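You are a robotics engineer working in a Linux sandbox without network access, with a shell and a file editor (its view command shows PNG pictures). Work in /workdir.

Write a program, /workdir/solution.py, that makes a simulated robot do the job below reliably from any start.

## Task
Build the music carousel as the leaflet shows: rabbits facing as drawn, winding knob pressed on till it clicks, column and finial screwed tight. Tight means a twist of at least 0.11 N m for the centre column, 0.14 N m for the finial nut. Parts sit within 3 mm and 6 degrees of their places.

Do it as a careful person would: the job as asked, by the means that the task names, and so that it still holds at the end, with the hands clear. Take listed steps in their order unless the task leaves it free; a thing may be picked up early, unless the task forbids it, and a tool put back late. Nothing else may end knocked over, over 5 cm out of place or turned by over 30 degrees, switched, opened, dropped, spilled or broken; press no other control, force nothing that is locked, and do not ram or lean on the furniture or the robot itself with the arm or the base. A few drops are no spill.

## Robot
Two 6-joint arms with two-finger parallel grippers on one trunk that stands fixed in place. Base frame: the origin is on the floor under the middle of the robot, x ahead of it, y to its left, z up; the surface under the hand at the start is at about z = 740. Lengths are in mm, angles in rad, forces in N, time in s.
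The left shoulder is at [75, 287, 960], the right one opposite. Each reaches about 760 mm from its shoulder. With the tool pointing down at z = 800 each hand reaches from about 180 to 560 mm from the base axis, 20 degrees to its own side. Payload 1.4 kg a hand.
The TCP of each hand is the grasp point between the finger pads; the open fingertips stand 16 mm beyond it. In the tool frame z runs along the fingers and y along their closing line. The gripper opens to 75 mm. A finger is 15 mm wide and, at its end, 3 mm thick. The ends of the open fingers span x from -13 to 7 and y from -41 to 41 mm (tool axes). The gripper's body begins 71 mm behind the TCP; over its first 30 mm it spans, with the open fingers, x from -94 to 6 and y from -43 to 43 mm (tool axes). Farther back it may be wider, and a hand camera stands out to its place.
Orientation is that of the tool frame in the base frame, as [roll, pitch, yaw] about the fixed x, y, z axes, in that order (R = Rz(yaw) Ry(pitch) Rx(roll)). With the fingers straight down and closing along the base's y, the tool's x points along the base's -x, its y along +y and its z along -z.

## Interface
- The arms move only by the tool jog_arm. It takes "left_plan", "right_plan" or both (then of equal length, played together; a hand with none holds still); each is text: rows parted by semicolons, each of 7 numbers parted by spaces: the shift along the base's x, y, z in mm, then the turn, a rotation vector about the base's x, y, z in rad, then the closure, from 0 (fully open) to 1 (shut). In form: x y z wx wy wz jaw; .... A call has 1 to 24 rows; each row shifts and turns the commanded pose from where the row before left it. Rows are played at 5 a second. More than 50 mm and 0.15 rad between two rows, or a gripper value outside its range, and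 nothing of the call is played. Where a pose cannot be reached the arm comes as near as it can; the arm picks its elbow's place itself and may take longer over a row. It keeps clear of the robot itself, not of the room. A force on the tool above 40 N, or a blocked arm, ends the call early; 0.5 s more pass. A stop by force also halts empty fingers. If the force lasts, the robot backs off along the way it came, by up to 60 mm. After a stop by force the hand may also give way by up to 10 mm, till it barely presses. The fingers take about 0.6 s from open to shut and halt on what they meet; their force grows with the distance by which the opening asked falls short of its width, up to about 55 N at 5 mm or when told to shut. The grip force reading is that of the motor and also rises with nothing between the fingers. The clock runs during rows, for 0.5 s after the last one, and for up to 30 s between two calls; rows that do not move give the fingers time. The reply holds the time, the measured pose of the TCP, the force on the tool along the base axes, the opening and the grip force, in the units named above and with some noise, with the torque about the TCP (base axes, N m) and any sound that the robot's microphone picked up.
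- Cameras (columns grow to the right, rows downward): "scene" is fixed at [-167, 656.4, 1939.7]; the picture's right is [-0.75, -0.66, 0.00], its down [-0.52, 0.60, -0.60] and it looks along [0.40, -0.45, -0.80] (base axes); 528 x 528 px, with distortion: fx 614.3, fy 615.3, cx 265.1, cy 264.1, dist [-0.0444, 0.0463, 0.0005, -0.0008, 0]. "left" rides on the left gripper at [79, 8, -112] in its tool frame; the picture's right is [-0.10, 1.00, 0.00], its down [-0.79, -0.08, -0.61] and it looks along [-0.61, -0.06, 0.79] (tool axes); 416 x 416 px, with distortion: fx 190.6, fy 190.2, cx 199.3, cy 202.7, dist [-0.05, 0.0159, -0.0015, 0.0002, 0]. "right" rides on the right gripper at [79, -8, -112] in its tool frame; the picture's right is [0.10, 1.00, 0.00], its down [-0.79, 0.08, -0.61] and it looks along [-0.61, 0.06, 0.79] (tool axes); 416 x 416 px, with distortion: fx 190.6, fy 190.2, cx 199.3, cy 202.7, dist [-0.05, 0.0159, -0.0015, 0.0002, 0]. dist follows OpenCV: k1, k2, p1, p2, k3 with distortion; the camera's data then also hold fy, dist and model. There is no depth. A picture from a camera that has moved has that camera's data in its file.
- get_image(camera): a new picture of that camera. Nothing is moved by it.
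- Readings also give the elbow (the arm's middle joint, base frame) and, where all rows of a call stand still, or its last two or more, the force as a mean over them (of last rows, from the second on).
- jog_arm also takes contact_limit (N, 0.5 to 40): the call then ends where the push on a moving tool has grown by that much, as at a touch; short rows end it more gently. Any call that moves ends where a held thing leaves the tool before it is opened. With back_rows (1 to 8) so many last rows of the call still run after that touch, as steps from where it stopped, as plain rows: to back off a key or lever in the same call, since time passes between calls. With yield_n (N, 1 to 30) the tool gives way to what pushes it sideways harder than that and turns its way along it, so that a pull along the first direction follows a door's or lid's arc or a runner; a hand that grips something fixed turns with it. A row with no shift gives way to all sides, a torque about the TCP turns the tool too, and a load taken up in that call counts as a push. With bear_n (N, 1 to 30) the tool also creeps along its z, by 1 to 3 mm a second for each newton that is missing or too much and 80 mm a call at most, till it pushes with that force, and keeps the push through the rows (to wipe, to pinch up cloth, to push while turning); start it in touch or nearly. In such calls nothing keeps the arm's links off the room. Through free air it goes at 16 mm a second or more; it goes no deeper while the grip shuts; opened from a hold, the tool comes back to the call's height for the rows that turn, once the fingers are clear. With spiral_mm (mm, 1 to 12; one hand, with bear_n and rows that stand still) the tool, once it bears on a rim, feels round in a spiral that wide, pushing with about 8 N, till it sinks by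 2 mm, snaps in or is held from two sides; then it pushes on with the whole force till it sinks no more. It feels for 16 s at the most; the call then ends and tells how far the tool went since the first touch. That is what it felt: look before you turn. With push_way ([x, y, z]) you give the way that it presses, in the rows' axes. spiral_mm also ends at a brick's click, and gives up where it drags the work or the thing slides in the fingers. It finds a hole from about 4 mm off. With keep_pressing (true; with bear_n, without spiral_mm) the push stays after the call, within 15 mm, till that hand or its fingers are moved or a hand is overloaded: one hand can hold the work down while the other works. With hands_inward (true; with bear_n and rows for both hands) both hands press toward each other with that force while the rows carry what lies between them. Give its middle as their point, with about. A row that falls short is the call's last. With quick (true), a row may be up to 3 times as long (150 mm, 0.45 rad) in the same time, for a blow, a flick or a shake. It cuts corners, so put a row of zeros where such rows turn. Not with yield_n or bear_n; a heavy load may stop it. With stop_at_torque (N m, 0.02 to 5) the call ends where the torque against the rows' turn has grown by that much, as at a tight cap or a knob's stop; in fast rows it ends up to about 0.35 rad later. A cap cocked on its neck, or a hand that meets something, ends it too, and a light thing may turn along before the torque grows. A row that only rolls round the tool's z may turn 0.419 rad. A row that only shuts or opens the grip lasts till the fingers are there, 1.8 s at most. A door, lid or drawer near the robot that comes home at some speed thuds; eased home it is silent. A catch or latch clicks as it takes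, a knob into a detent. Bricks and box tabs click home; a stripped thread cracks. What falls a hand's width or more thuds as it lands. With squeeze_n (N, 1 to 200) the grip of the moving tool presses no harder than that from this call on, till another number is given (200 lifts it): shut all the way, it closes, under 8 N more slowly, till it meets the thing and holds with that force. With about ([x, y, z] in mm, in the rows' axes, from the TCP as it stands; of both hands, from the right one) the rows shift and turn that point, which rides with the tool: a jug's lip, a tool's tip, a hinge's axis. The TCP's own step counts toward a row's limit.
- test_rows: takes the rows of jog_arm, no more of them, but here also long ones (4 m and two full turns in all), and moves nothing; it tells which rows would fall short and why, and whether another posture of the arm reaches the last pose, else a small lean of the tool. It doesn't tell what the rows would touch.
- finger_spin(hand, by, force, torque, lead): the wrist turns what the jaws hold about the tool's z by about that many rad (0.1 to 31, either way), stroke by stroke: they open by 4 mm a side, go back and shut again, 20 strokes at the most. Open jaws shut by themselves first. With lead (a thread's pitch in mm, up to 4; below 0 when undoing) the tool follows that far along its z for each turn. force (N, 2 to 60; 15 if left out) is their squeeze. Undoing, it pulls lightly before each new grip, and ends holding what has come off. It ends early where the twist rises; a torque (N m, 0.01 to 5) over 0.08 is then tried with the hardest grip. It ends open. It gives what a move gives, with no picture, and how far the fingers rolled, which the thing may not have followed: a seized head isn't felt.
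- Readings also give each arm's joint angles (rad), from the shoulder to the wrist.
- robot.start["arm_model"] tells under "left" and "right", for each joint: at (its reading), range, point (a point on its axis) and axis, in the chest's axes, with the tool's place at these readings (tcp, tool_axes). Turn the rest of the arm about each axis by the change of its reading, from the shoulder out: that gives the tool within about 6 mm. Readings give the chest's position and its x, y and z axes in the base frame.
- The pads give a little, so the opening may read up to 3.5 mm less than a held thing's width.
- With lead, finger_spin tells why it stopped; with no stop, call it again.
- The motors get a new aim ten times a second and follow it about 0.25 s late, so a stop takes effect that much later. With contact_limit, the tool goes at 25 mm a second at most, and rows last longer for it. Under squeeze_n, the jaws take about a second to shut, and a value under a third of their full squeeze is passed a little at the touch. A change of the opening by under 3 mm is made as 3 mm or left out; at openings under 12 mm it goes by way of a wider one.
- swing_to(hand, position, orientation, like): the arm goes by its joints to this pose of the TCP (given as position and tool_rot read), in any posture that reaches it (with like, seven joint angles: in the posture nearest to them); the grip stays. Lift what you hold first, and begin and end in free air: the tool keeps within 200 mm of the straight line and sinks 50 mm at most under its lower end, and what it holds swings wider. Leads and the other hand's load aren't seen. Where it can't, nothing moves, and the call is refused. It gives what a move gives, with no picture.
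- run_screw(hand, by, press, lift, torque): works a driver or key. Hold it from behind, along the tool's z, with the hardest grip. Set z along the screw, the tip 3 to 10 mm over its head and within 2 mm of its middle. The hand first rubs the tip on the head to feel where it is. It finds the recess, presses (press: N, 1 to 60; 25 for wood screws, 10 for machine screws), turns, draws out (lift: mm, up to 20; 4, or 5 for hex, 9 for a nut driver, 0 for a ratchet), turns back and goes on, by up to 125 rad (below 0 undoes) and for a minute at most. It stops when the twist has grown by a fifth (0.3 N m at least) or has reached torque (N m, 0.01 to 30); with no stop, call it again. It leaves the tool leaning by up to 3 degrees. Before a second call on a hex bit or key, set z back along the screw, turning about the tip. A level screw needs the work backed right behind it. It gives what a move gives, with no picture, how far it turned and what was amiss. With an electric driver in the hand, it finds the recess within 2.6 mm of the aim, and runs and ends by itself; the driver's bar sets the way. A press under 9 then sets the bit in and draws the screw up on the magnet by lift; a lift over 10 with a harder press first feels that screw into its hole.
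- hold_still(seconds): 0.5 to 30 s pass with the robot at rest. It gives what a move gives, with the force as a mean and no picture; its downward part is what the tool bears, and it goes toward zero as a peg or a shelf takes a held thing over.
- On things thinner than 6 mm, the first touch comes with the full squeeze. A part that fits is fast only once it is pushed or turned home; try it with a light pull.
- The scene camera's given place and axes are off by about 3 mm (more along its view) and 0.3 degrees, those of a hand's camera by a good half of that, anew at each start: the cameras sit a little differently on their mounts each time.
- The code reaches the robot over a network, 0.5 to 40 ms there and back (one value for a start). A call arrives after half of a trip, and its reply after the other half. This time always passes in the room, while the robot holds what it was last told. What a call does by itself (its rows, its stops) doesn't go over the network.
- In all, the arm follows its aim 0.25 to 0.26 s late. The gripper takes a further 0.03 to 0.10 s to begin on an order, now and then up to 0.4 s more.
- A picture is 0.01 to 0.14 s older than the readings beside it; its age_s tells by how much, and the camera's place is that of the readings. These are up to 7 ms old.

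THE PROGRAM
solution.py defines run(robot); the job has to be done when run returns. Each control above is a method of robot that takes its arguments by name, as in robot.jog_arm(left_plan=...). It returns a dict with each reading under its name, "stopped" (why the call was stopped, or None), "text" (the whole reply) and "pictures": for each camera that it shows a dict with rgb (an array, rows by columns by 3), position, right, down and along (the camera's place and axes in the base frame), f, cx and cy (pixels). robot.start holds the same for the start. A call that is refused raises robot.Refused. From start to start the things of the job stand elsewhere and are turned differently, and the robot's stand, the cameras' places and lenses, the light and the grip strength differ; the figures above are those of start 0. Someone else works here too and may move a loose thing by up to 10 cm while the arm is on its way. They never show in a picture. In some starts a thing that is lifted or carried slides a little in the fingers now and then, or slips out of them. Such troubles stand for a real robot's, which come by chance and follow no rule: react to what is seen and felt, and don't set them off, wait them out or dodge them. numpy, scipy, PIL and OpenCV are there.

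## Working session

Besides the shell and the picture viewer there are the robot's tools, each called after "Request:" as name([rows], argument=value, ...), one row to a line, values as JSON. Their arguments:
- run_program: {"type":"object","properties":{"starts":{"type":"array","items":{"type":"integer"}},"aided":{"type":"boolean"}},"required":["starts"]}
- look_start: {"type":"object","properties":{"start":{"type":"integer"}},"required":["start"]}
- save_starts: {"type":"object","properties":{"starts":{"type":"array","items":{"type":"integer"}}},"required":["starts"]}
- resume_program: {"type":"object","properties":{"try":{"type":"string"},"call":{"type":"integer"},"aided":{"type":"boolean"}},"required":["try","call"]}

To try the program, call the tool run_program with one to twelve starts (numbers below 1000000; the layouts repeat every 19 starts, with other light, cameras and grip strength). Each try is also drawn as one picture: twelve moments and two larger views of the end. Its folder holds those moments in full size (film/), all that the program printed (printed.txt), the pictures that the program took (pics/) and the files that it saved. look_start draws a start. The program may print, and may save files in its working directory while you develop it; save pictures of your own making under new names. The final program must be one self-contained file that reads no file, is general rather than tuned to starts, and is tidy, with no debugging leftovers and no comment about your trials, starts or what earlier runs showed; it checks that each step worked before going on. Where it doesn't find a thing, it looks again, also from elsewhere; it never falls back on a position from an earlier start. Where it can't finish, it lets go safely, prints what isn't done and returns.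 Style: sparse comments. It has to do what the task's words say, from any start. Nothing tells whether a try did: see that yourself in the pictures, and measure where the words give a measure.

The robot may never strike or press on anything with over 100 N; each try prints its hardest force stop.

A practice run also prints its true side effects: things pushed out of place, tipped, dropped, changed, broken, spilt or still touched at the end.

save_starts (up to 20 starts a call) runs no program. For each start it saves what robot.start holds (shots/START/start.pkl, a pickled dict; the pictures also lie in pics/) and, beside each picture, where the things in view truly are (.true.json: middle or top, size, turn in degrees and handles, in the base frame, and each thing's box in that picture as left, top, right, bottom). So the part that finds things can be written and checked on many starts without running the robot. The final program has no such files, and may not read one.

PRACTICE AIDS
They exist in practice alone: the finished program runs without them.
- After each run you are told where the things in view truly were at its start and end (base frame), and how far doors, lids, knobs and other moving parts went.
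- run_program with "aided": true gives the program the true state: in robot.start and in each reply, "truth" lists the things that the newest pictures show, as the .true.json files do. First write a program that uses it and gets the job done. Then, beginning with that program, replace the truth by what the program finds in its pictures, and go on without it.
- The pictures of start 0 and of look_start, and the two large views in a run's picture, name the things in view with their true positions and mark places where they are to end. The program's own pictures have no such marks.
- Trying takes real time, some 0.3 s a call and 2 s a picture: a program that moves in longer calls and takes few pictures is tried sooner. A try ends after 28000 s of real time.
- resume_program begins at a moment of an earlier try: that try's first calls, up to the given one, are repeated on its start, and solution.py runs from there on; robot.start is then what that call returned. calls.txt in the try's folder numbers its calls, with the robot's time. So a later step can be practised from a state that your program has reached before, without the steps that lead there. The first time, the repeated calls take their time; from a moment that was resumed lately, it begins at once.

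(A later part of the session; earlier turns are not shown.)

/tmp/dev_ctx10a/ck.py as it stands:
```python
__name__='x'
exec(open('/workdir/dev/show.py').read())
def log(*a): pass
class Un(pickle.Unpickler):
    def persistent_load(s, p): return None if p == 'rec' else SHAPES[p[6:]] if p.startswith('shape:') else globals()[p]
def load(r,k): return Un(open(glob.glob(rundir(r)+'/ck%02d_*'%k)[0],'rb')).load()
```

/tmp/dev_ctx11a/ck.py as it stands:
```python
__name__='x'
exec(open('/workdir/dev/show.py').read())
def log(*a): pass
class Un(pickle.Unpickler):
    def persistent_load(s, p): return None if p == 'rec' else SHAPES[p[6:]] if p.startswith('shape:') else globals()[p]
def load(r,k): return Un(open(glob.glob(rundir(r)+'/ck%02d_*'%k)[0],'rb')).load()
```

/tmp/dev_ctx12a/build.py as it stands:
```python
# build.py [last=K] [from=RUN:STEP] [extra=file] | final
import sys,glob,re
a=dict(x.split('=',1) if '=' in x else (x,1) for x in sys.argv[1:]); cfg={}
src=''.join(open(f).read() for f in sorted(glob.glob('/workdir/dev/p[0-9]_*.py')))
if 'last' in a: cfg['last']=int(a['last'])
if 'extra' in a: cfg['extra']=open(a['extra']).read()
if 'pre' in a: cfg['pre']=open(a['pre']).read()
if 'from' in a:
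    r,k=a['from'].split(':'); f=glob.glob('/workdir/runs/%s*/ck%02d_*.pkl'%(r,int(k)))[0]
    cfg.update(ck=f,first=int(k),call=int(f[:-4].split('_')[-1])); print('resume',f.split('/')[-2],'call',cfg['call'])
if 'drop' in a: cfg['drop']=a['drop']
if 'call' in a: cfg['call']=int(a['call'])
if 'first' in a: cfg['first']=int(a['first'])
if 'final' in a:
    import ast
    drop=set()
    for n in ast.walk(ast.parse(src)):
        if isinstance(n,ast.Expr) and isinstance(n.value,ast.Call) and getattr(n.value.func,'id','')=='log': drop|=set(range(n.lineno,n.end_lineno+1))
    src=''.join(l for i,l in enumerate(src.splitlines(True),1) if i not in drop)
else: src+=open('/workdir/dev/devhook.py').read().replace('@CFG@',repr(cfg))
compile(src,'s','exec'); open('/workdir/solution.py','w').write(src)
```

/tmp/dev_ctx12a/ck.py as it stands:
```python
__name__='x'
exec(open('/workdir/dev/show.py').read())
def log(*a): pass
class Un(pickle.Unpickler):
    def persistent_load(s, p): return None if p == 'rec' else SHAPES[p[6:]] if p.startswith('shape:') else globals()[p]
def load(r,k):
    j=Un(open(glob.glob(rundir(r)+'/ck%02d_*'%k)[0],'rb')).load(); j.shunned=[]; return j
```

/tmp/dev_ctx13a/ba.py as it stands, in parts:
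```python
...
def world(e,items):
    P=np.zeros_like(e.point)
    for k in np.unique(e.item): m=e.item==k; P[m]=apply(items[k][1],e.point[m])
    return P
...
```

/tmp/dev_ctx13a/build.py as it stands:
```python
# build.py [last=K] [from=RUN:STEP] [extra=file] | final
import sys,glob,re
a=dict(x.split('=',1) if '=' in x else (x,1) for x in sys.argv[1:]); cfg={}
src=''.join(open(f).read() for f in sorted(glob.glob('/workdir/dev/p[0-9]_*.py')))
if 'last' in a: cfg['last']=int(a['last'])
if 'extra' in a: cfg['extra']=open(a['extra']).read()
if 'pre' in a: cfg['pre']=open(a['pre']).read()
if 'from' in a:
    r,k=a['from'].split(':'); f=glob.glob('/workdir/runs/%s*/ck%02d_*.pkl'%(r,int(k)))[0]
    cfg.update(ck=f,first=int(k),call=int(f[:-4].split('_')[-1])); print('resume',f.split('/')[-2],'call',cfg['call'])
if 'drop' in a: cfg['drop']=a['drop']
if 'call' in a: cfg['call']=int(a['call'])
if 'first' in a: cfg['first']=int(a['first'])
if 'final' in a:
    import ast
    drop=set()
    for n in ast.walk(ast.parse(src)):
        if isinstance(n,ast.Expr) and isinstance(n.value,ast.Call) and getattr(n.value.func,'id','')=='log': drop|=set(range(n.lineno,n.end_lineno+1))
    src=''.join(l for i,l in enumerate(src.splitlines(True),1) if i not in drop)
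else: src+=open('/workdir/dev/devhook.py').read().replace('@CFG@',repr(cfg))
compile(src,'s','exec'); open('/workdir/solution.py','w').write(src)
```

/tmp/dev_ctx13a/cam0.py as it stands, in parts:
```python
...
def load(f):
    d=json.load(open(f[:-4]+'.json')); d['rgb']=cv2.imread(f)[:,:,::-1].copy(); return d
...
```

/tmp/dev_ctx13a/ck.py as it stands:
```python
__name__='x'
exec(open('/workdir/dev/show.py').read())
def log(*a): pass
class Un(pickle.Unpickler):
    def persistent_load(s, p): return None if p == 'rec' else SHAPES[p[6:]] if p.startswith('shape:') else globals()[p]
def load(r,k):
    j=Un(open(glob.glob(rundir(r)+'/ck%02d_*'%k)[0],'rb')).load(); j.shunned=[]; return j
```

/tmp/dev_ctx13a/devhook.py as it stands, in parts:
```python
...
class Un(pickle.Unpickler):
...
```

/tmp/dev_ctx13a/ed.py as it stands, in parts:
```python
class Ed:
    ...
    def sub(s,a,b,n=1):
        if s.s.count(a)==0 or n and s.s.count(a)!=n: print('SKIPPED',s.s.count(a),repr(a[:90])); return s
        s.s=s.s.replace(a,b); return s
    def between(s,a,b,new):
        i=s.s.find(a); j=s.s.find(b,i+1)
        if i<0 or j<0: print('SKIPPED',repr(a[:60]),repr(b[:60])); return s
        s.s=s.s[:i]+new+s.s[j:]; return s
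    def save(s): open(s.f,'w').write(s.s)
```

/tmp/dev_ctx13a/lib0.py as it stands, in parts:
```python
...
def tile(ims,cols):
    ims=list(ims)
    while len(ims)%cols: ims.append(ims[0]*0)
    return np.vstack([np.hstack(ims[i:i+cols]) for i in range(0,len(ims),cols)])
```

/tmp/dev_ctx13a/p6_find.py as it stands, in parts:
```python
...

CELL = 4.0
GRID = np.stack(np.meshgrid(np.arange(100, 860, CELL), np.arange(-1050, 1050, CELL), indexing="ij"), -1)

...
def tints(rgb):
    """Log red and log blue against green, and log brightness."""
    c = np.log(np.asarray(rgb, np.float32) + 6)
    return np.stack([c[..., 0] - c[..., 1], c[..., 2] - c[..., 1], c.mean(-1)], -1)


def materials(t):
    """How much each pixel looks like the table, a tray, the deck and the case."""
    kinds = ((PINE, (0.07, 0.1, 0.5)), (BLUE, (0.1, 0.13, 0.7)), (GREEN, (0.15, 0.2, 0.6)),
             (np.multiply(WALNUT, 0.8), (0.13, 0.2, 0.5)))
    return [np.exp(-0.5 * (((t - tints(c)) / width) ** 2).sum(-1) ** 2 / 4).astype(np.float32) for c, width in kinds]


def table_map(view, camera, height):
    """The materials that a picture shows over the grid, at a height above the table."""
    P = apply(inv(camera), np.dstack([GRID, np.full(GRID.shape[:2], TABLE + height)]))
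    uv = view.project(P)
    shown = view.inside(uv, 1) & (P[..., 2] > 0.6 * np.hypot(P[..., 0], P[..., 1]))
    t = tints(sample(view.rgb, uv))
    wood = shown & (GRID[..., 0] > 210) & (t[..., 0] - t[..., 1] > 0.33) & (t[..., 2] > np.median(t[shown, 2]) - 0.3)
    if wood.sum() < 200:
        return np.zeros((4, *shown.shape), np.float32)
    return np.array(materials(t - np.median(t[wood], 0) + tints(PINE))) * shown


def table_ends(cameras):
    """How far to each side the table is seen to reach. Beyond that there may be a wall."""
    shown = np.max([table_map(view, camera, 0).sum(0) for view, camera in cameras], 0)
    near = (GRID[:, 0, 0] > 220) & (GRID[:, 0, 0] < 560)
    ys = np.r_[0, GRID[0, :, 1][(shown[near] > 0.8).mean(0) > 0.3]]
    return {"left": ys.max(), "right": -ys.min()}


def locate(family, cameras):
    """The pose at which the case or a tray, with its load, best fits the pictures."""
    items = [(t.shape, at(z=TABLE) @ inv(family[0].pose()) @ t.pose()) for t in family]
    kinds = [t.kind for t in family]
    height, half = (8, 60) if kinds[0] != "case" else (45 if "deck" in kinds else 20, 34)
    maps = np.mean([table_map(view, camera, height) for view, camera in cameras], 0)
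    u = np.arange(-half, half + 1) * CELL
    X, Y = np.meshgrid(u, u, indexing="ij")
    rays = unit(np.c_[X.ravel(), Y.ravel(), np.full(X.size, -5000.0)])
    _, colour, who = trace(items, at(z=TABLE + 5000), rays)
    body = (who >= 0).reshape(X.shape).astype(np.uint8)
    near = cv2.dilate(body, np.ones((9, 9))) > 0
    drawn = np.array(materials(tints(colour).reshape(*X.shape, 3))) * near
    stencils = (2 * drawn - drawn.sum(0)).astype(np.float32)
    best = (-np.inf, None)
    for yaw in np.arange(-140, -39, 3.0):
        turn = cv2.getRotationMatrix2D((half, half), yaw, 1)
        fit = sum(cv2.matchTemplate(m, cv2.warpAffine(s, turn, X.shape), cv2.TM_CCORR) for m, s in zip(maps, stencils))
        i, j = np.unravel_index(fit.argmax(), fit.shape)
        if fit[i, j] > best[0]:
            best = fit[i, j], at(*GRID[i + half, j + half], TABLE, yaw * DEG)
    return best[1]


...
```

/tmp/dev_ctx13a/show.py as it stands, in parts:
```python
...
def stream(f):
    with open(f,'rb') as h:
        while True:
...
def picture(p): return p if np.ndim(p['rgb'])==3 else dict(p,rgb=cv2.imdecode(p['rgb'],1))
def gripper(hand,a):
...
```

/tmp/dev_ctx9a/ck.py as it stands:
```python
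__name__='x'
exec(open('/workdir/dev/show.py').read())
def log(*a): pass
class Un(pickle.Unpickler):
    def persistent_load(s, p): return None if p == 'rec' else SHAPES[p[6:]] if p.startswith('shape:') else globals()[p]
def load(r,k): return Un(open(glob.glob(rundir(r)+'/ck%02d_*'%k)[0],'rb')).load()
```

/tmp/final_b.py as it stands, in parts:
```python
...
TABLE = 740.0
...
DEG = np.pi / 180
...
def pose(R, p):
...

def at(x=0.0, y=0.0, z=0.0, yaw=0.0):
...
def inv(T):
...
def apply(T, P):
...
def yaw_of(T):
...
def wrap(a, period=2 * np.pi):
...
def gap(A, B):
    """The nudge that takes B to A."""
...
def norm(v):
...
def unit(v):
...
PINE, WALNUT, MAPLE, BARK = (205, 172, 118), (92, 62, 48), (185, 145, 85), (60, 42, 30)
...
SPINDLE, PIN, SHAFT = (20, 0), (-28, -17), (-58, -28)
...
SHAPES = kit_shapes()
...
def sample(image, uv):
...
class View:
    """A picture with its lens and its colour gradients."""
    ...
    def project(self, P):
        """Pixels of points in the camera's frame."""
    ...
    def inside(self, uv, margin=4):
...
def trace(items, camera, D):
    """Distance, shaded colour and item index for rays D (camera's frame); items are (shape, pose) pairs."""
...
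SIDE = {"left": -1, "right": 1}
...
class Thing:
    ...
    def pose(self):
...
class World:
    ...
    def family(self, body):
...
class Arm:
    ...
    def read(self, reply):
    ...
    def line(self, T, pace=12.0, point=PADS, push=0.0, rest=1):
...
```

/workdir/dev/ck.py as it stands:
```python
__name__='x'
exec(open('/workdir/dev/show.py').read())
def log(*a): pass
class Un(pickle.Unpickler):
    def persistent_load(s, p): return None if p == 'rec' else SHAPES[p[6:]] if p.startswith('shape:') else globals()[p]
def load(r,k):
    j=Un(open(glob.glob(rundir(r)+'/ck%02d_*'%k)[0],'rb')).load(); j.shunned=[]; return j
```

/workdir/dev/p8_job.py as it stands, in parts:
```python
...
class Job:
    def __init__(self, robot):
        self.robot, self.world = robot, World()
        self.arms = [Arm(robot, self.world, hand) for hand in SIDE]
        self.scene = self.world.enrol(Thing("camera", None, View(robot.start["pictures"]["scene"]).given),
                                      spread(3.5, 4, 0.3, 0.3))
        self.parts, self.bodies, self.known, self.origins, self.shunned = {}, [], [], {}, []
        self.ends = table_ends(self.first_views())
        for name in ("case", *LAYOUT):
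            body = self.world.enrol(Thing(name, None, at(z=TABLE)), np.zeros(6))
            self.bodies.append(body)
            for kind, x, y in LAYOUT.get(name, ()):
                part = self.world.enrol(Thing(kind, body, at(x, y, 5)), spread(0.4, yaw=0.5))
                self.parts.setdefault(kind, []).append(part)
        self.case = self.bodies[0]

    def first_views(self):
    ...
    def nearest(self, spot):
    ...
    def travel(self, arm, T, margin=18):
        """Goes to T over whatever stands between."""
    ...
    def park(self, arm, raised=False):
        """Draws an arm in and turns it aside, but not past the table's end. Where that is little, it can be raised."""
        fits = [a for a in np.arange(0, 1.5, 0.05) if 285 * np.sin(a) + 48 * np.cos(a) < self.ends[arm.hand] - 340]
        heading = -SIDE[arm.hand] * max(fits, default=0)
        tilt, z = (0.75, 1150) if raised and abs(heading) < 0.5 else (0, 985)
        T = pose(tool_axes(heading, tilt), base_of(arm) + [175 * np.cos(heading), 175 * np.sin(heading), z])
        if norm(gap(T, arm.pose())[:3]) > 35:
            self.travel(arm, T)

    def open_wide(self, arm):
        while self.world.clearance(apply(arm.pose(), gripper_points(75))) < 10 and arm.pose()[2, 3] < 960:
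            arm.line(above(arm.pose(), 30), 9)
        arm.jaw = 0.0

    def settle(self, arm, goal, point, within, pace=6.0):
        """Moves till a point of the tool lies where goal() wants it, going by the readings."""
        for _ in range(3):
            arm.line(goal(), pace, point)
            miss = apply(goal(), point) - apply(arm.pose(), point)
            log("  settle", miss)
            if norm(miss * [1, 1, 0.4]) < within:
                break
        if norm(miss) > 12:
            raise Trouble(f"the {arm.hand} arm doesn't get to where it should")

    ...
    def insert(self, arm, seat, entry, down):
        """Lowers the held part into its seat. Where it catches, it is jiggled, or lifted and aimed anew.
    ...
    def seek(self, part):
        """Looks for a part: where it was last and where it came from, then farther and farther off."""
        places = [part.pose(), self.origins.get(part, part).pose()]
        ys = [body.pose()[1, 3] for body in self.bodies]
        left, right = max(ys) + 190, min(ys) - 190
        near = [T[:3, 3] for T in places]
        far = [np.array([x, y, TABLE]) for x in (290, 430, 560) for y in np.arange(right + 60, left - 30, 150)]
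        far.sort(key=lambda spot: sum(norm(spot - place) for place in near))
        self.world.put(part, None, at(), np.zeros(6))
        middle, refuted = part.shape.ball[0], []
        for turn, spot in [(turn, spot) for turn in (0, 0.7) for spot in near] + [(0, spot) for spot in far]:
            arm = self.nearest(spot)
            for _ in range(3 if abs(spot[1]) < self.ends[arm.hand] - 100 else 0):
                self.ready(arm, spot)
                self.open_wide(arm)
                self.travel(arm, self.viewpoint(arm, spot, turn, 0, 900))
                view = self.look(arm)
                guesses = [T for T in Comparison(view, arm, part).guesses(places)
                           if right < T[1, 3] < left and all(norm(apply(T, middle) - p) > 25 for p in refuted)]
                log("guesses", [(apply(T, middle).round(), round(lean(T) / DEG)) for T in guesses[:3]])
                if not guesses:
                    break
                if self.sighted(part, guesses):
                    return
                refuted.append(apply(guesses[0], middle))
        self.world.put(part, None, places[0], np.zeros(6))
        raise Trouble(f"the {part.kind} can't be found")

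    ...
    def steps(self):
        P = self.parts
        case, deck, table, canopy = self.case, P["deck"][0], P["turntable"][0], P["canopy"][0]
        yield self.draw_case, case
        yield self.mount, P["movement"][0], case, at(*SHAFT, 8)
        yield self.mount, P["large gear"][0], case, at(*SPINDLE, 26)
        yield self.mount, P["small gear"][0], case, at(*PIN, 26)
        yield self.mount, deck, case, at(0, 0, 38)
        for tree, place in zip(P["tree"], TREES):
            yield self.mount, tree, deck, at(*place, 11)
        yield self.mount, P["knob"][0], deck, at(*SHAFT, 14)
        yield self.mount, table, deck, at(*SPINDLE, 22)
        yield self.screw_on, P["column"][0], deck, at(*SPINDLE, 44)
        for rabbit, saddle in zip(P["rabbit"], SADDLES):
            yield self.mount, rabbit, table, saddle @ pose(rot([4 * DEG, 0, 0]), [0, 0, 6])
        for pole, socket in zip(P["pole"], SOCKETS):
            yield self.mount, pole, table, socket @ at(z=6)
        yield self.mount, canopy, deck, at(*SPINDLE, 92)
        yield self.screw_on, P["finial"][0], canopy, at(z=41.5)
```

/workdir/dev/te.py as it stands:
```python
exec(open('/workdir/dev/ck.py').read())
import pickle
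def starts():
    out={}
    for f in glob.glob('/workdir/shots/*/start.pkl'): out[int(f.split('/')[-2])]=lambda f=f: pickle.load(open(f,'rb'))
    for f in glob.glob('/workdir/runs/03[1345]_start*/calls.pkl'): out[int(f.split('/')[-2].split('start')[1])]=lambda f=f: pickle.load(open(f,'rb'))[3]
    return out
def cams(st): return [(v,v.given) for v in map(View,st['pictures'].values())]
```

```bash
cd /workdir && python - <<'E'
import sys
sys.path.insert(0,'dev')
from ed import Ed
e=Ed('p6_find.py')
e.between("def table_map(view","def locate(",'''def table_tints(view, camera, height):
    """The tints that a picture shows over the grid, at a height above the table, less those of the table's wood."""
    P = apply(inv(camera), np.dstack([GRID, np.full(GRID.shape[:2], TABLE + height)]))
    uv = view.project(P)
    shown = view.inside(uv, 1) & (P[..., 2] > 0.6 * np.hypot(P[..., 0], P[..., 1]))
    t = tints(sample(view.rgb, uv))
    warmth = t[..., 0] - t[..., 1]
    wood = shown & (GRID[..., 0] > 210) & (warmth > 0.33) & (t[..., 2] > np.median(t[shown, 2]) - 0.3)
    if wood.sum() < 200:
        return np.full(t.shape, UNSEEN)
    wood &= warmth > np.percentile(warmth[wood], 80) - 0.1
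    return np.where(shown[..., None], t - np.median(t[wood], 0), UNSEEN)


def table_end(cameras, hand):
    """How far the table is seen to reach on a hand's side, but no farther than where any picture shows a wall."""
    y, ends, walls = -SIDE[hand] * GRID[0, :, 1], [], []
    for view, camera in cameras:
        t = table_tints(view, camera, 0)[np.abs(GRID[:, 0, 0] - 390) < 170]
        beige = (np.abs(t - (-0.03, 0.07, -0.1)) < (0.11, 0.18, 0.6)).all(-1)
        warm = t[..., 0] - t[..., 1] > -0.13
        wood, pale = (beige & warm).mean(0), (beige & ~warm).mean(0)
        ends.append(y[wood > 0.3].max(initial=0))
        beyond = np.sort(y[(y > ends[-1]) & (pale > 0.2) & (pale > 3 * wood)])
        if len(beyond) > 8:
            walls.append(beyond[2])
    return min([max(ends), *walls])


''')
e.sub("maps = np.mean([table_map(view, camera, height) for view, camera in cameras], 0)","maps = np.mean([materials(table_tints(view, camera, height) + tints(PINE)) for view, camera in cameras], 0)")
e.sub("CELL = 4.0\n","CELL, UNSEEN = 4.0, 9.0\n")
e.save()
e=Ed('p8_job.py')
e.sub("self.ends = table_ends(self.first_views())","self.ends = {hand: table_end(self.first_views(), hand) for hand in SIDE}")
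e.sub("""        far.sort(key=lambda spot: sum(norm(spot - place) for place in near))
""","""        far = sorted((spot for spot in far if abs(spot[1]) < self.ends[self.nearest(spot).hand] - 100),
                     key=lambda spot: sum(norm(spot - place) for place in near))
""")
e.sub("for _ in range(3 if abs(spot[1]) < self.ends[arm.hand] - 100 else 0):","for _ in range(3):")
e.save()
E
sed -n '/^def table_end/,/^def locate/p' dev/p6_find.py | tail -8; cat dev/ed.py; grep -h "leant\|hardest press\|>> " runs/035_start*/log.txt | cut -c1-150 | sed 's/^\[[^]]*\]//' | sed 's/[0-9.]\+/N/g' | sort | uniq -c | sort -rn | head -20
```

```text
        ends.append(y[wood > 0.3].max(initial=0))
        beyond = np.sort(y[(y > ends[-1]) & (pale > 0.2) & (pale > 3 * wood)])
        if len(beyond) > 8:
            walls.append(beyond[2])
    return min([max(ends), *walls])


def locate(family, cameras):
class Ed:
    def __init__(s,f): s.f='/workdir/dev/'+f; s.s=open(s.f).read()
    def sub(s,a,b,n=1):
        if s.s.count(a)==0 or n and s.s.count(a)!=n: print('SKIPPED',s.s.count(a),repr(a[:90])); return s
        s.s=s.s.replace(a,b); return s
    def between(s,a,b,new):
        i=s.s.find(a); j=s.s.find(b,i+1)
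        if i<0 or j<0: print('SKIPPED',repr(a[:60]),repr(b[:60])); return s
        s.s=s.s[:i]+new+s.s[j:]; return s
    def save(s): open(s.f,'w').write(s.s)
     19  >> jog_arm stopped in row N (right hand): the torque grew by the amount asked; the commanded pose is now the measured one ['stopped in row
     11  >> jog_arm stopped in row N (right hand): the torque grew by the amount asked; the commanded pose is now the measured one ['stopped in ro
     11  >> jog_arm None ['heard: snap']
      1  >> jog_arm stopped in row N (right hand): the held thing left the tool; the commanded pose is now the measured one ['stopped in row N (right
      1  >> jog_arm stopped in row N (right hand): the held thing left the tool; the commanded pose is now the measured one ['stopped in row N (rig
      1  >> jog_arm stopped in row N (right hand): the held thing left the tool; the commanded pose is now the measured one ['stopped in row N (ri
      1  >> jog_arm stopped in row N (right hand): the held thing left the tool; the commanded pose is now the measured one ['heard: thud', 'stopped
      1  >> jog_arm stopped in row N (right hand): the held thing left the tool; the commanded pose is now the measured one ['heard: thud', 'stoppe
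      1  >> jog_arm stopped in row N (left hand): the arm was blocked (forearm on something outside); the commanded pose is now the measured one ['the l
```

```bash
cd /workdir && cat > /tmp/te7.py <<'E'
exec(open('/workdir/dev/te.py').read())
import json
_,L,R=pickle.load(open('/tmp/te.pkl','rb'))
S=starts(); bad=0; n=0
def old_tints(view,camera,height):
    P = apply(inv(camera), np.dstack([GRID, np.full(GRID.shape[:2], TABLE + height)]))
    uv = view.project(P)
    shown = view.inside(uv, 1) & (P[..., 2] > 0.6 * np.hypot(P[..., 0], P[..., 1]))
    t = tints(sample(view.rgb, uv))
    wood = shown & (GRID[..., 0] > 210) & (t[..., 0] - t[..., 1] > 0.33) & (t[..., 2] > np.median(t[shown, 2]) - 0.3)
    if wood.sum() < 200: return np.full(t.shape, 9.0)
    return np.where(shown[..., None], t - np.median(t[wood], 0), 9.0)
new_tints=table_tints
for s in sorted(S):
    c=cams(S[s]()); l,r=table_end(c,'left'),table_end(c,'right')
    if l>L[s%19]+20 or r>R[s%19]+20 or r<R[s%19]-80 or l<min(L[s%19],600)-110: print(s,s%19,l,r)
# locate, old against new, on the overview pictures of runs
for d in sorted(glob.glob('/workdir/runs/03[135]_start*')):
    try: j=Un(open(glob.glob(d+'/ck00_*')[0],'rb')).load()
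    except Exception as ex: continue
    pic=next((c[3]['pictures']['scene'] for c in stream(d+'/calls.pkl') if c[1]=='get_image' and 'scene' in c[3]['pictures']),None)
    v=View(picture(pic)); out=[]
    for b in j.bodies:
        for f in (old_tints,new_tints):
            table_tints=f
            T=locate(j.world.family(b),[(v,v.given)]); g=gap(T,b.pose()); out.append((round(norm(g[:2])),round(abs(g[5])/DEG)))
    print(d[-12:],out)
E
python /tmp/te7.py
```

```text
115 1 782.0 558.0
129 15 782.0 598.0
143 10 570.0 474.0
981 12 426.0 946.0
1058 13 326.0 918.0
1076 12 366.0 946.0
1077 13 326.0 918.0
1096 13 206.0 926.0
1114 12 306.0 938.0
1118 16 214.0 910.0
031_start119 [(10, 1), (10, 1), (2, 1), (2, 1), (3, 0), (3, 0)]
031_start120 [(14, 2), (14, 2), (1, 2), (1, 2), (4, 1), (4, 1)]
031_start121 [(19, 0), (19, 0), (3, 0), (3, 0), (3, 1), (3, 1)]
031_start122 [(10, 1), (10, 1), (7, 0), (7, 0), (4, 0), (4, 0)]
031_start123 [(4, 3), (4, 3), (3, 1), (3, 1), (1, 0), (1, 0)]
031_start124 [(10, 1), (10, 1), (2, 0), (2, 0), (3, 1), (3, 1)]
031_start125 [(10, 1), (10, 1), (1, 1), (1, 1), (2, 1), (2, 1)]
031_start126 [(9, 0), (9, 0), (5, 1), (5, 1), (6, 1), (6, 1)]
031_start127 [(15, 2), (15, 2), (659, 5), (659, 5), (7, 0), (7, 0)]
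031_start128 [(15, 3), (15, 3), (4, 1), (4, 1), (4, 1), (4, 1)]
031_start129 [(5, 3), (5, 3), (4, 1), (4, 1), (5, 1), (5, 1)]
031_start130 [(11, 2), (11, 2), (9, 1), (9, 1), (4, 1), (4, 1)]
033_start131 [(8, 2), (8, 2), (6, 1), (6, 1), (4, 0), (4, 0)]
033_start132 [(9, 1), (9, 1), (5, 1), (5, 1), (4, 0), (4, 0)]
033_start133 [(5, 3), (5, 3), (2, 1), (2, 1), (2, 1), (2, 1)]
033_start134 [(9, 0), (9, 0), (7, 0), (7, 0), (2, 1), (2, 1)]
033_start135 [(2, 1), (2, 1), (7, 1), (7, 1), (7, 0), (7, 0)]
033_start136 [(15, 1), (18, 1), (3, 0), (3, 0), (3, 1), (3, 1)]
033_start137 [(13, 1), (11, 1), (9, 2), (9, 2), (2, 1), (2, 1)]
033_start143 [(13, 1), (13, 1), (4, 0), (4, 0), (4, 1), (1, 1)]
033_start144 [(2, 0), (2, 0), (5, 1), (5, 1), (2, 1), (2, 1)]
033_start145 [(11, 0), (11, 0), (3, 1), (3, 1), (2, 1), (2, 1)]
033_start146 [(10, 1), (10, 1), (6, 1), (6, 1), (4, 0), (4, 0)]
033_start149 [(15, 2), (15, 2), (14, 2), (14, 2), (6, 1), (6, 1)]
035_start150 [(3, 1), (3, 1), (8, 2), (8, 2), (7, 0), (7, 0)]
035_start151 [(11, 0), (11, 0), (4, 1), (4, 1), (3, 0), (3, 0)]
035_start152 [(3, 0), (3, 0), (3, 1), (3, 1), (3, 1), (3, 1)]
035_start153 [(2, 0), (2, 0), (4, 0), (4, 0), (5, 1), (5, 1)]
035_start154 [(13, 1), (13, 1), (6, 1), (6, 1), (4, 0), (3, 0)]
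035_start155 [(5, 1), (5, 1), (3, 0), (3, 0), (2, 1), (2, 1)]
035_start156 [(32, 2), (32, 2), (7, 1), (7, 1), (635, 7), (635, 7)]
035_start163 [(13, 1), (13, 1), (2, 1), (2, 1), (2, 1), (2, 1)]
035_start164 [(9, 0), (9, 0), (5, 1), (5, 1), (4, 1), (4, 1)]
035_start165 [(17, 1), (17, 1), (3, 1), (3, 1), (5, 0), (5, 0)]
035_start168 [(13, 1), (13, 1), (5, 1), (5, 1), (1, 1), (3, 1)]
```

```bash
cd /workdir && python - <<'E'
import sys
sys.path.insert(0,'dev')
from ed import Ed
e=Ed('p8_job.py')
e.sub("""        if norm(gap(T, arm.pose())[:3]) > 35:
            self.travel(arm, T)
""","""        try:
            if norm(gap(T, arm.pose())[:3]) > 35:
                self.travel(arm, T)
        except Trouble:
            if not heading:
                raise
            self.ends[arm.hand] = 380
            self.park(arm, raised)
""")
e.save()
E
ls runs/035_start163/film | tail -5; python - <<'E'
import cv2,glob,numpy as np,sys
ims=[]
for s in (164,165,168,163,150,151,152,153,154,155,156):
    fs=sorted(glob.glob(f'/workdir/runs/035_start{s}/pics/*_right.png'),key=lambda f:int(f.split('/')[-1].split('_')[0]))
    a=cv2.imread(fs[-1])[::-1,::-1]; a=cv2.resize(a[90:330,90:330],(390,390),interpolation=cv2.INTER_CUBIC); cv2.putText(a,str(s),(4,16),0,0.55,(0,255,255),2); ims.append(a)
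ims.append(ims[0]*0)
cv2.imwrite('/workdir/v/a.png',np.vstack([np.hstack(ims[i:i+4]) for i in (0,4,8)]))
E
```

```text
07_651s.png
08_767s.png
09_903s.png
10_1114s.png
11_1188s.png
```

View /workdir/runs/035_start163/film.png

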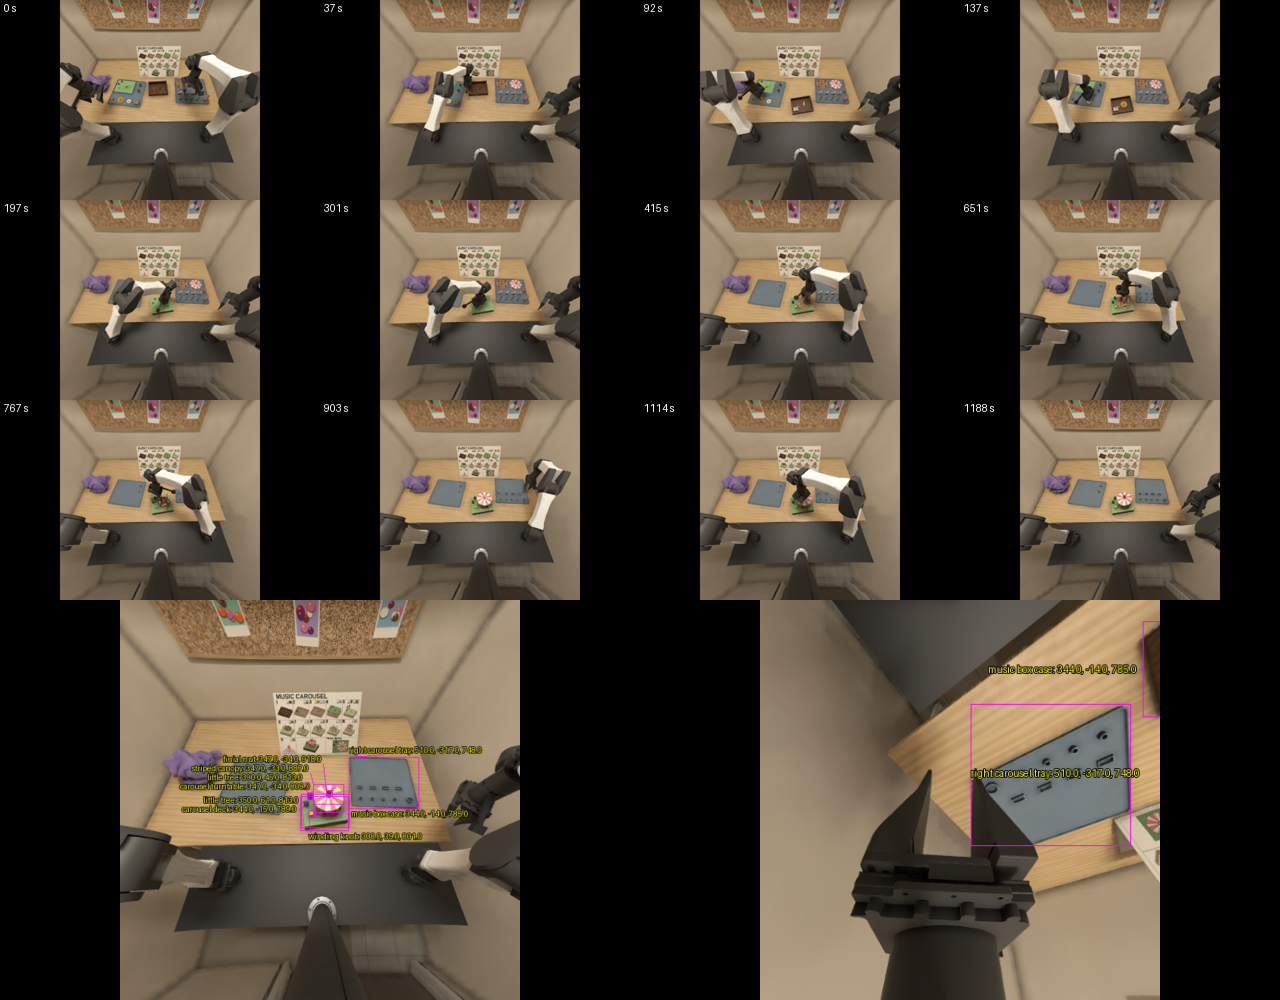

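```bash
cd /workdir; grep -n -i -A9 "def canopy\|\"canopy\"" dev/p2_parts.py | head -50; ls v *.png 2>/dev/null | head -40
```

```text
19:    "top tray": [("turntable", -85, 75), ("column", 122, -110), ("canopy", 60, 75), ("finial", 130, -15)]
20-    + [("rabbit", -115 + 65 * k, -45) for k in range(4)] + [("pole", -115 + 55 * k, -110) for k in range(4)],
21-}
22-
23-
24-def tray_shape(name):
25-    s = Shape().box(BLUE, 312, 292, 0, 5, edges=False)
26-    rim = [(0, 0), (0, 10.1), (1.2, 11.3), (2.8, 11.3), (4, 10.1), (4, 0)]
27-    for side in (-1, 1):
28-        s.block(BLUE, [(end * 146, side * (150 - u), z) for u, z in rim for end in (-1, 1)])
--
75:    s = S["canopy"] = Shape().turned((210, 160, 165), [(60, 0), (60, 10.8), (11.2, 24.6)])
76-    s.tube(PINK, 11.2, 4.2, 24.6, 34.8)
77-    S["finial"] = Shape().turned(BRASS, [(0, 0), (10.3, 0), (10.3, 11.7), (2.4, 25.4), (0, 25.4)])
78-    return S
79-
80-
81-SHAPES = kit_shapes()
82-
83-# A finger's sections in the tool frame: z, x of the back edge, y of the inner and of the outer face.
84-FINGER = np.array([(13.6, -4, -0.2, 2.7), (0, -19.1, 0.4, 5.2), (-12, -28.6, 0.9, 7.2), (-30, -43.6, 1.6, 14.5),
v:
a.png
b.png
m1.png
m2.png
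s0.png
```

```bash
cd /workdir && ls sv | head -40; python - <<'E'
import cv2,glob,numpy as np
fs=sorted(glob.glob('/workdir/sv/*_right.png'))
ims=[cv2.resize(cv2.imread(f)[::-1,::-1],(208,208)) for f in fs]
for f,a in zip(fs,ims): cv2.putText(a,f.split('/')[-1][:3],(4,16),0,0.55,(0,255,255),2)
while len(ims)%7: ims.append(ims[0]*0)
cv2.imwrite('/workdir/v/a.png',np.vstack([np.hstack(ims[i:i+7]) for i in range(0,len(ims),7)]))
E
```

```text
00_scene.png
01_right.png
02_right.png
03_right.png
04_right.png
05_right.png
06_right.png
07_right.png
08_right.png
09_right.png
10_right.png
11_right.png
12_right.png
13_right.png
14_right.png
15_right.png
16_right.png
17_right.png
18_right.png
19_right.png
20_right.png
21_right.png
22_right.png
23_right.png
24_right.png
25_right.png
26_right.png
27_right.png
28_right.png
29_right.png
30_right.png
31_right.png
32_right.png
33_right.png
34_right.png
35_right.png
36_right.png
37_right.png
38_right.png
39_right.png
```

View /workdir/v/a.png

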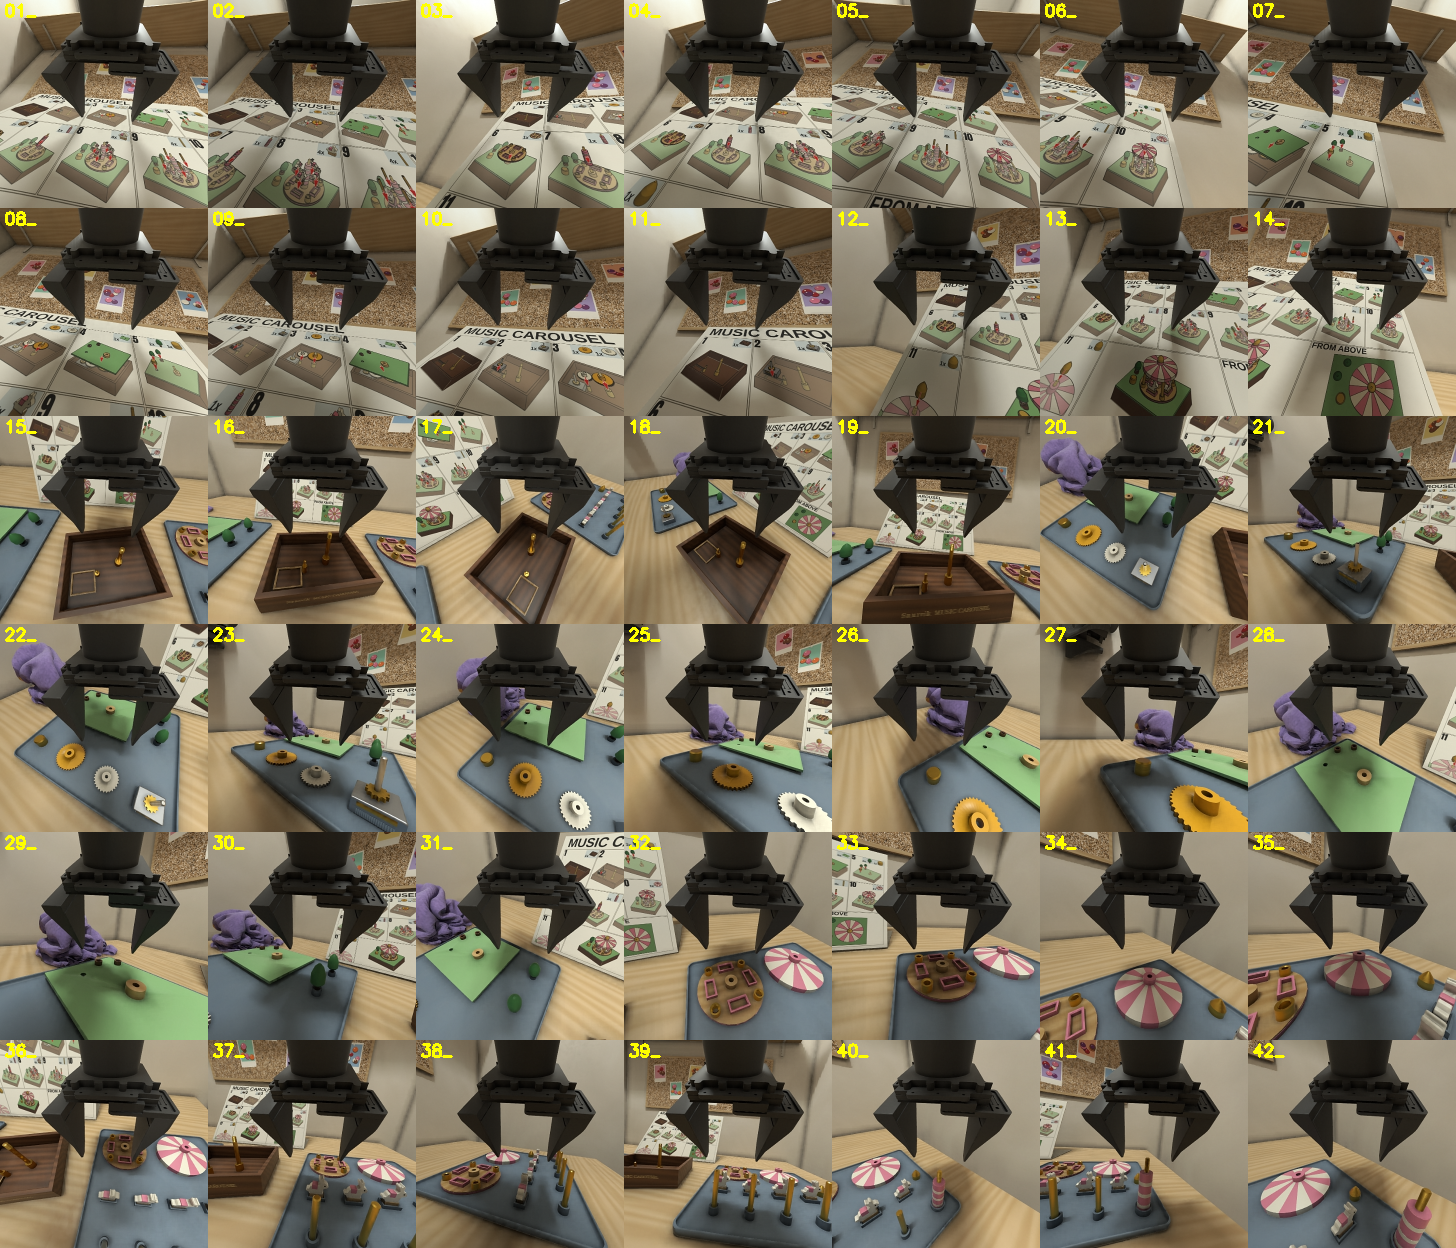

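```bash
cd /workdir && cat > dev/cy.py <<'E'
exec(open('/workdir/dev/ck.py').read())
def phase(v,cam,T,items):
    a=np.arange(0,360,2.5)*DEG; out=[]
    P=np.array([(r*np.cos(x),r*np.sin(x),10.8+13.8*(60-r)/48.8) for r in (30,38,46,54) for x in a]); A=np.tile(a,4)
    C=apply(inv(cam)@T,P); uv=v.project(C); ok=v.inside(uv)
    far,_,who=trace(items,cam,unit(C)); ok&=far>np.linalg.norm(C,axis=1)-3
    if ok.sum()<150: return None
    t=tints(sample(v.rgb,uv))[ok,0]; t-=t.mean()
    return np.angle((t*np.exp(8j*A[ok])).sum())/8/DEG
for d in sorted(glob.glob('/workdir/runs/%s*'%sys.argv[1])):
    ck={int(f.split('/ck')[1][:2]):int(f[:-4].split('_')[-1]) for f in glob.glob(d+'/ck*')}
    if 19 not in ck: continue
    calls={c[0]:c for c in stream(d+'/calls.pkl') if c[0]>ck[18] and c[1]=='get_image'}
    obs={o[0]:o for o in stream(d+'/obs.pkl') if o[0] in calls and o[1]!='scene'}; line=[]
    for n,(_,hand,_,cam,st,_) in sorted(obs.items()):
        if hand not in calls[n][3]['pictures']: continue
        th={k:T for k,T,_,_ in st['things']}; T=th['canopy']; v=View(picture(calls[n][3]['pictures'][hand]))
        items=[(SHAPES[k],U) for k,U,_,_ in st['things']]+gripper(hand,st['arms'][hand])
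        p=phase(v,cam,T,items)
        if p is None: continue
        on=norm((T-th['turntable'])[:2,3])<10
        ref=yaw_of(th['turntable'] if on else th['top tray'])
        line.append(('' if on else 't')+('|' if n>ck[19] else '')+'%.0f'%wrap(p+(yaw_of(T)-ref)/DEG,45))
    print(d[-3:],' '.join(line))
E
python dev/cy.py 035
```

```text
150 t12 t11 t11 t11 t11 t11 9 9 9 10 10 |10 |10 |10 |10 |10 |10 |10 |10 |10 |10 |10 |10 |10 |10 |10 |10 |10 |10 |10 |10 |10 |10 |-2 |-4
151 t12 t11 t11 t11 t11 14 14 14 14 |14 |14 |14 |14 |14 |14 |14 |14 |14 |14 |14 |13 |14 |13 |14 |14 |14 |14 |14 |14 |14 |9
152 t11 t11 t11 t11 t11 12 12 12 12 12 12 |12 |12 |12 |12 |12 |12 |12 |12 |12 |12 |12 |12 |12 |12 |12 |12 |12 |12 |12 |12 |12 |12 |12 |12 |12 |12 |12 |4 |3
153 t11 t11 t11 t11 t11 14 14 14 14 |14 |14 |14 |14 |14 |14 |14 |14 |14 |14 |14 |14 |14 |14 |14 |14 |14 |14 |14 |14 |14 |14 |14 |14 |14 |11
154 t12 t11 t11 t11 t11 13 13 13 13 |13 |13 |13 |13 |13 |12 |13 |13 |13 |13 |12 |12 |12 |12 |12 |12 |12 |12 |12 |13 |13 |12 |13 |6
155 t12 t11 t11 t11 t11 t11 12 12 12 12 |12 |12 |13 |13 |12 |12 |12 |13 |13 |13 |13 |13 |13 |13 |13 |13 |13 |13 |13 |13 |13 |13 |13 |13 |13 |13 |13 |10
156 t11 t11 t11 t11 t11 t14 t15 t16 t15 t15 t19 t19 13 12 12 12 |12 |12 |12 |12 |12 |12 |12 |12 |12 |12 |12 |12 |12 |12 |12 |12 |12 |12 |12 |5
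163 t11 t11 t11 t11 t11 t11 12 13 13 13 |13 |13 |13 |13 |13 |13 |13 |13 |13 |13 |13 |13 |13 |13 |13 |13 |13 |13 |13 |10
164 t11 t11 t11 t11 12 12 11 11 11 |11 |11 |12 |12 |12 |12 |12 |12 |12 |12 |12 |12 |12 |12 |12 |12 |12 |8
165 t11 t12 t11 t11 t11 12 12 12 12 12 12 |12 |12 |12 |12 |12 |12 |12 |12 |12 |12 |12 |12 |12 |12 |12 |12 |12 |12 |12 |7
168 t11 t11 t11 t11 13 13 13 13 |13 |13 |13 |13 |13 |13 |13 |13 |13 |13 |13 |13 |13 |13 |13 |13 |13 |13 |13 |13 |9
```

```bash
cd /workdir && python - <<'E'
import sys
sys.path.insert(0,'dev')
from ed import Ed
e=Ed('p8_job.py')
e.sub("yield self.mount, canopy, deck, at(*SPINDLE, 92)\n","yield self.mount, canopy, deck, at(*SPINDLE, 92, 4 * DEG)  # the finial drags it back as it comes tight\n")
e.save()
E
python dev/build.py && echo ok
```

```text
ok
```

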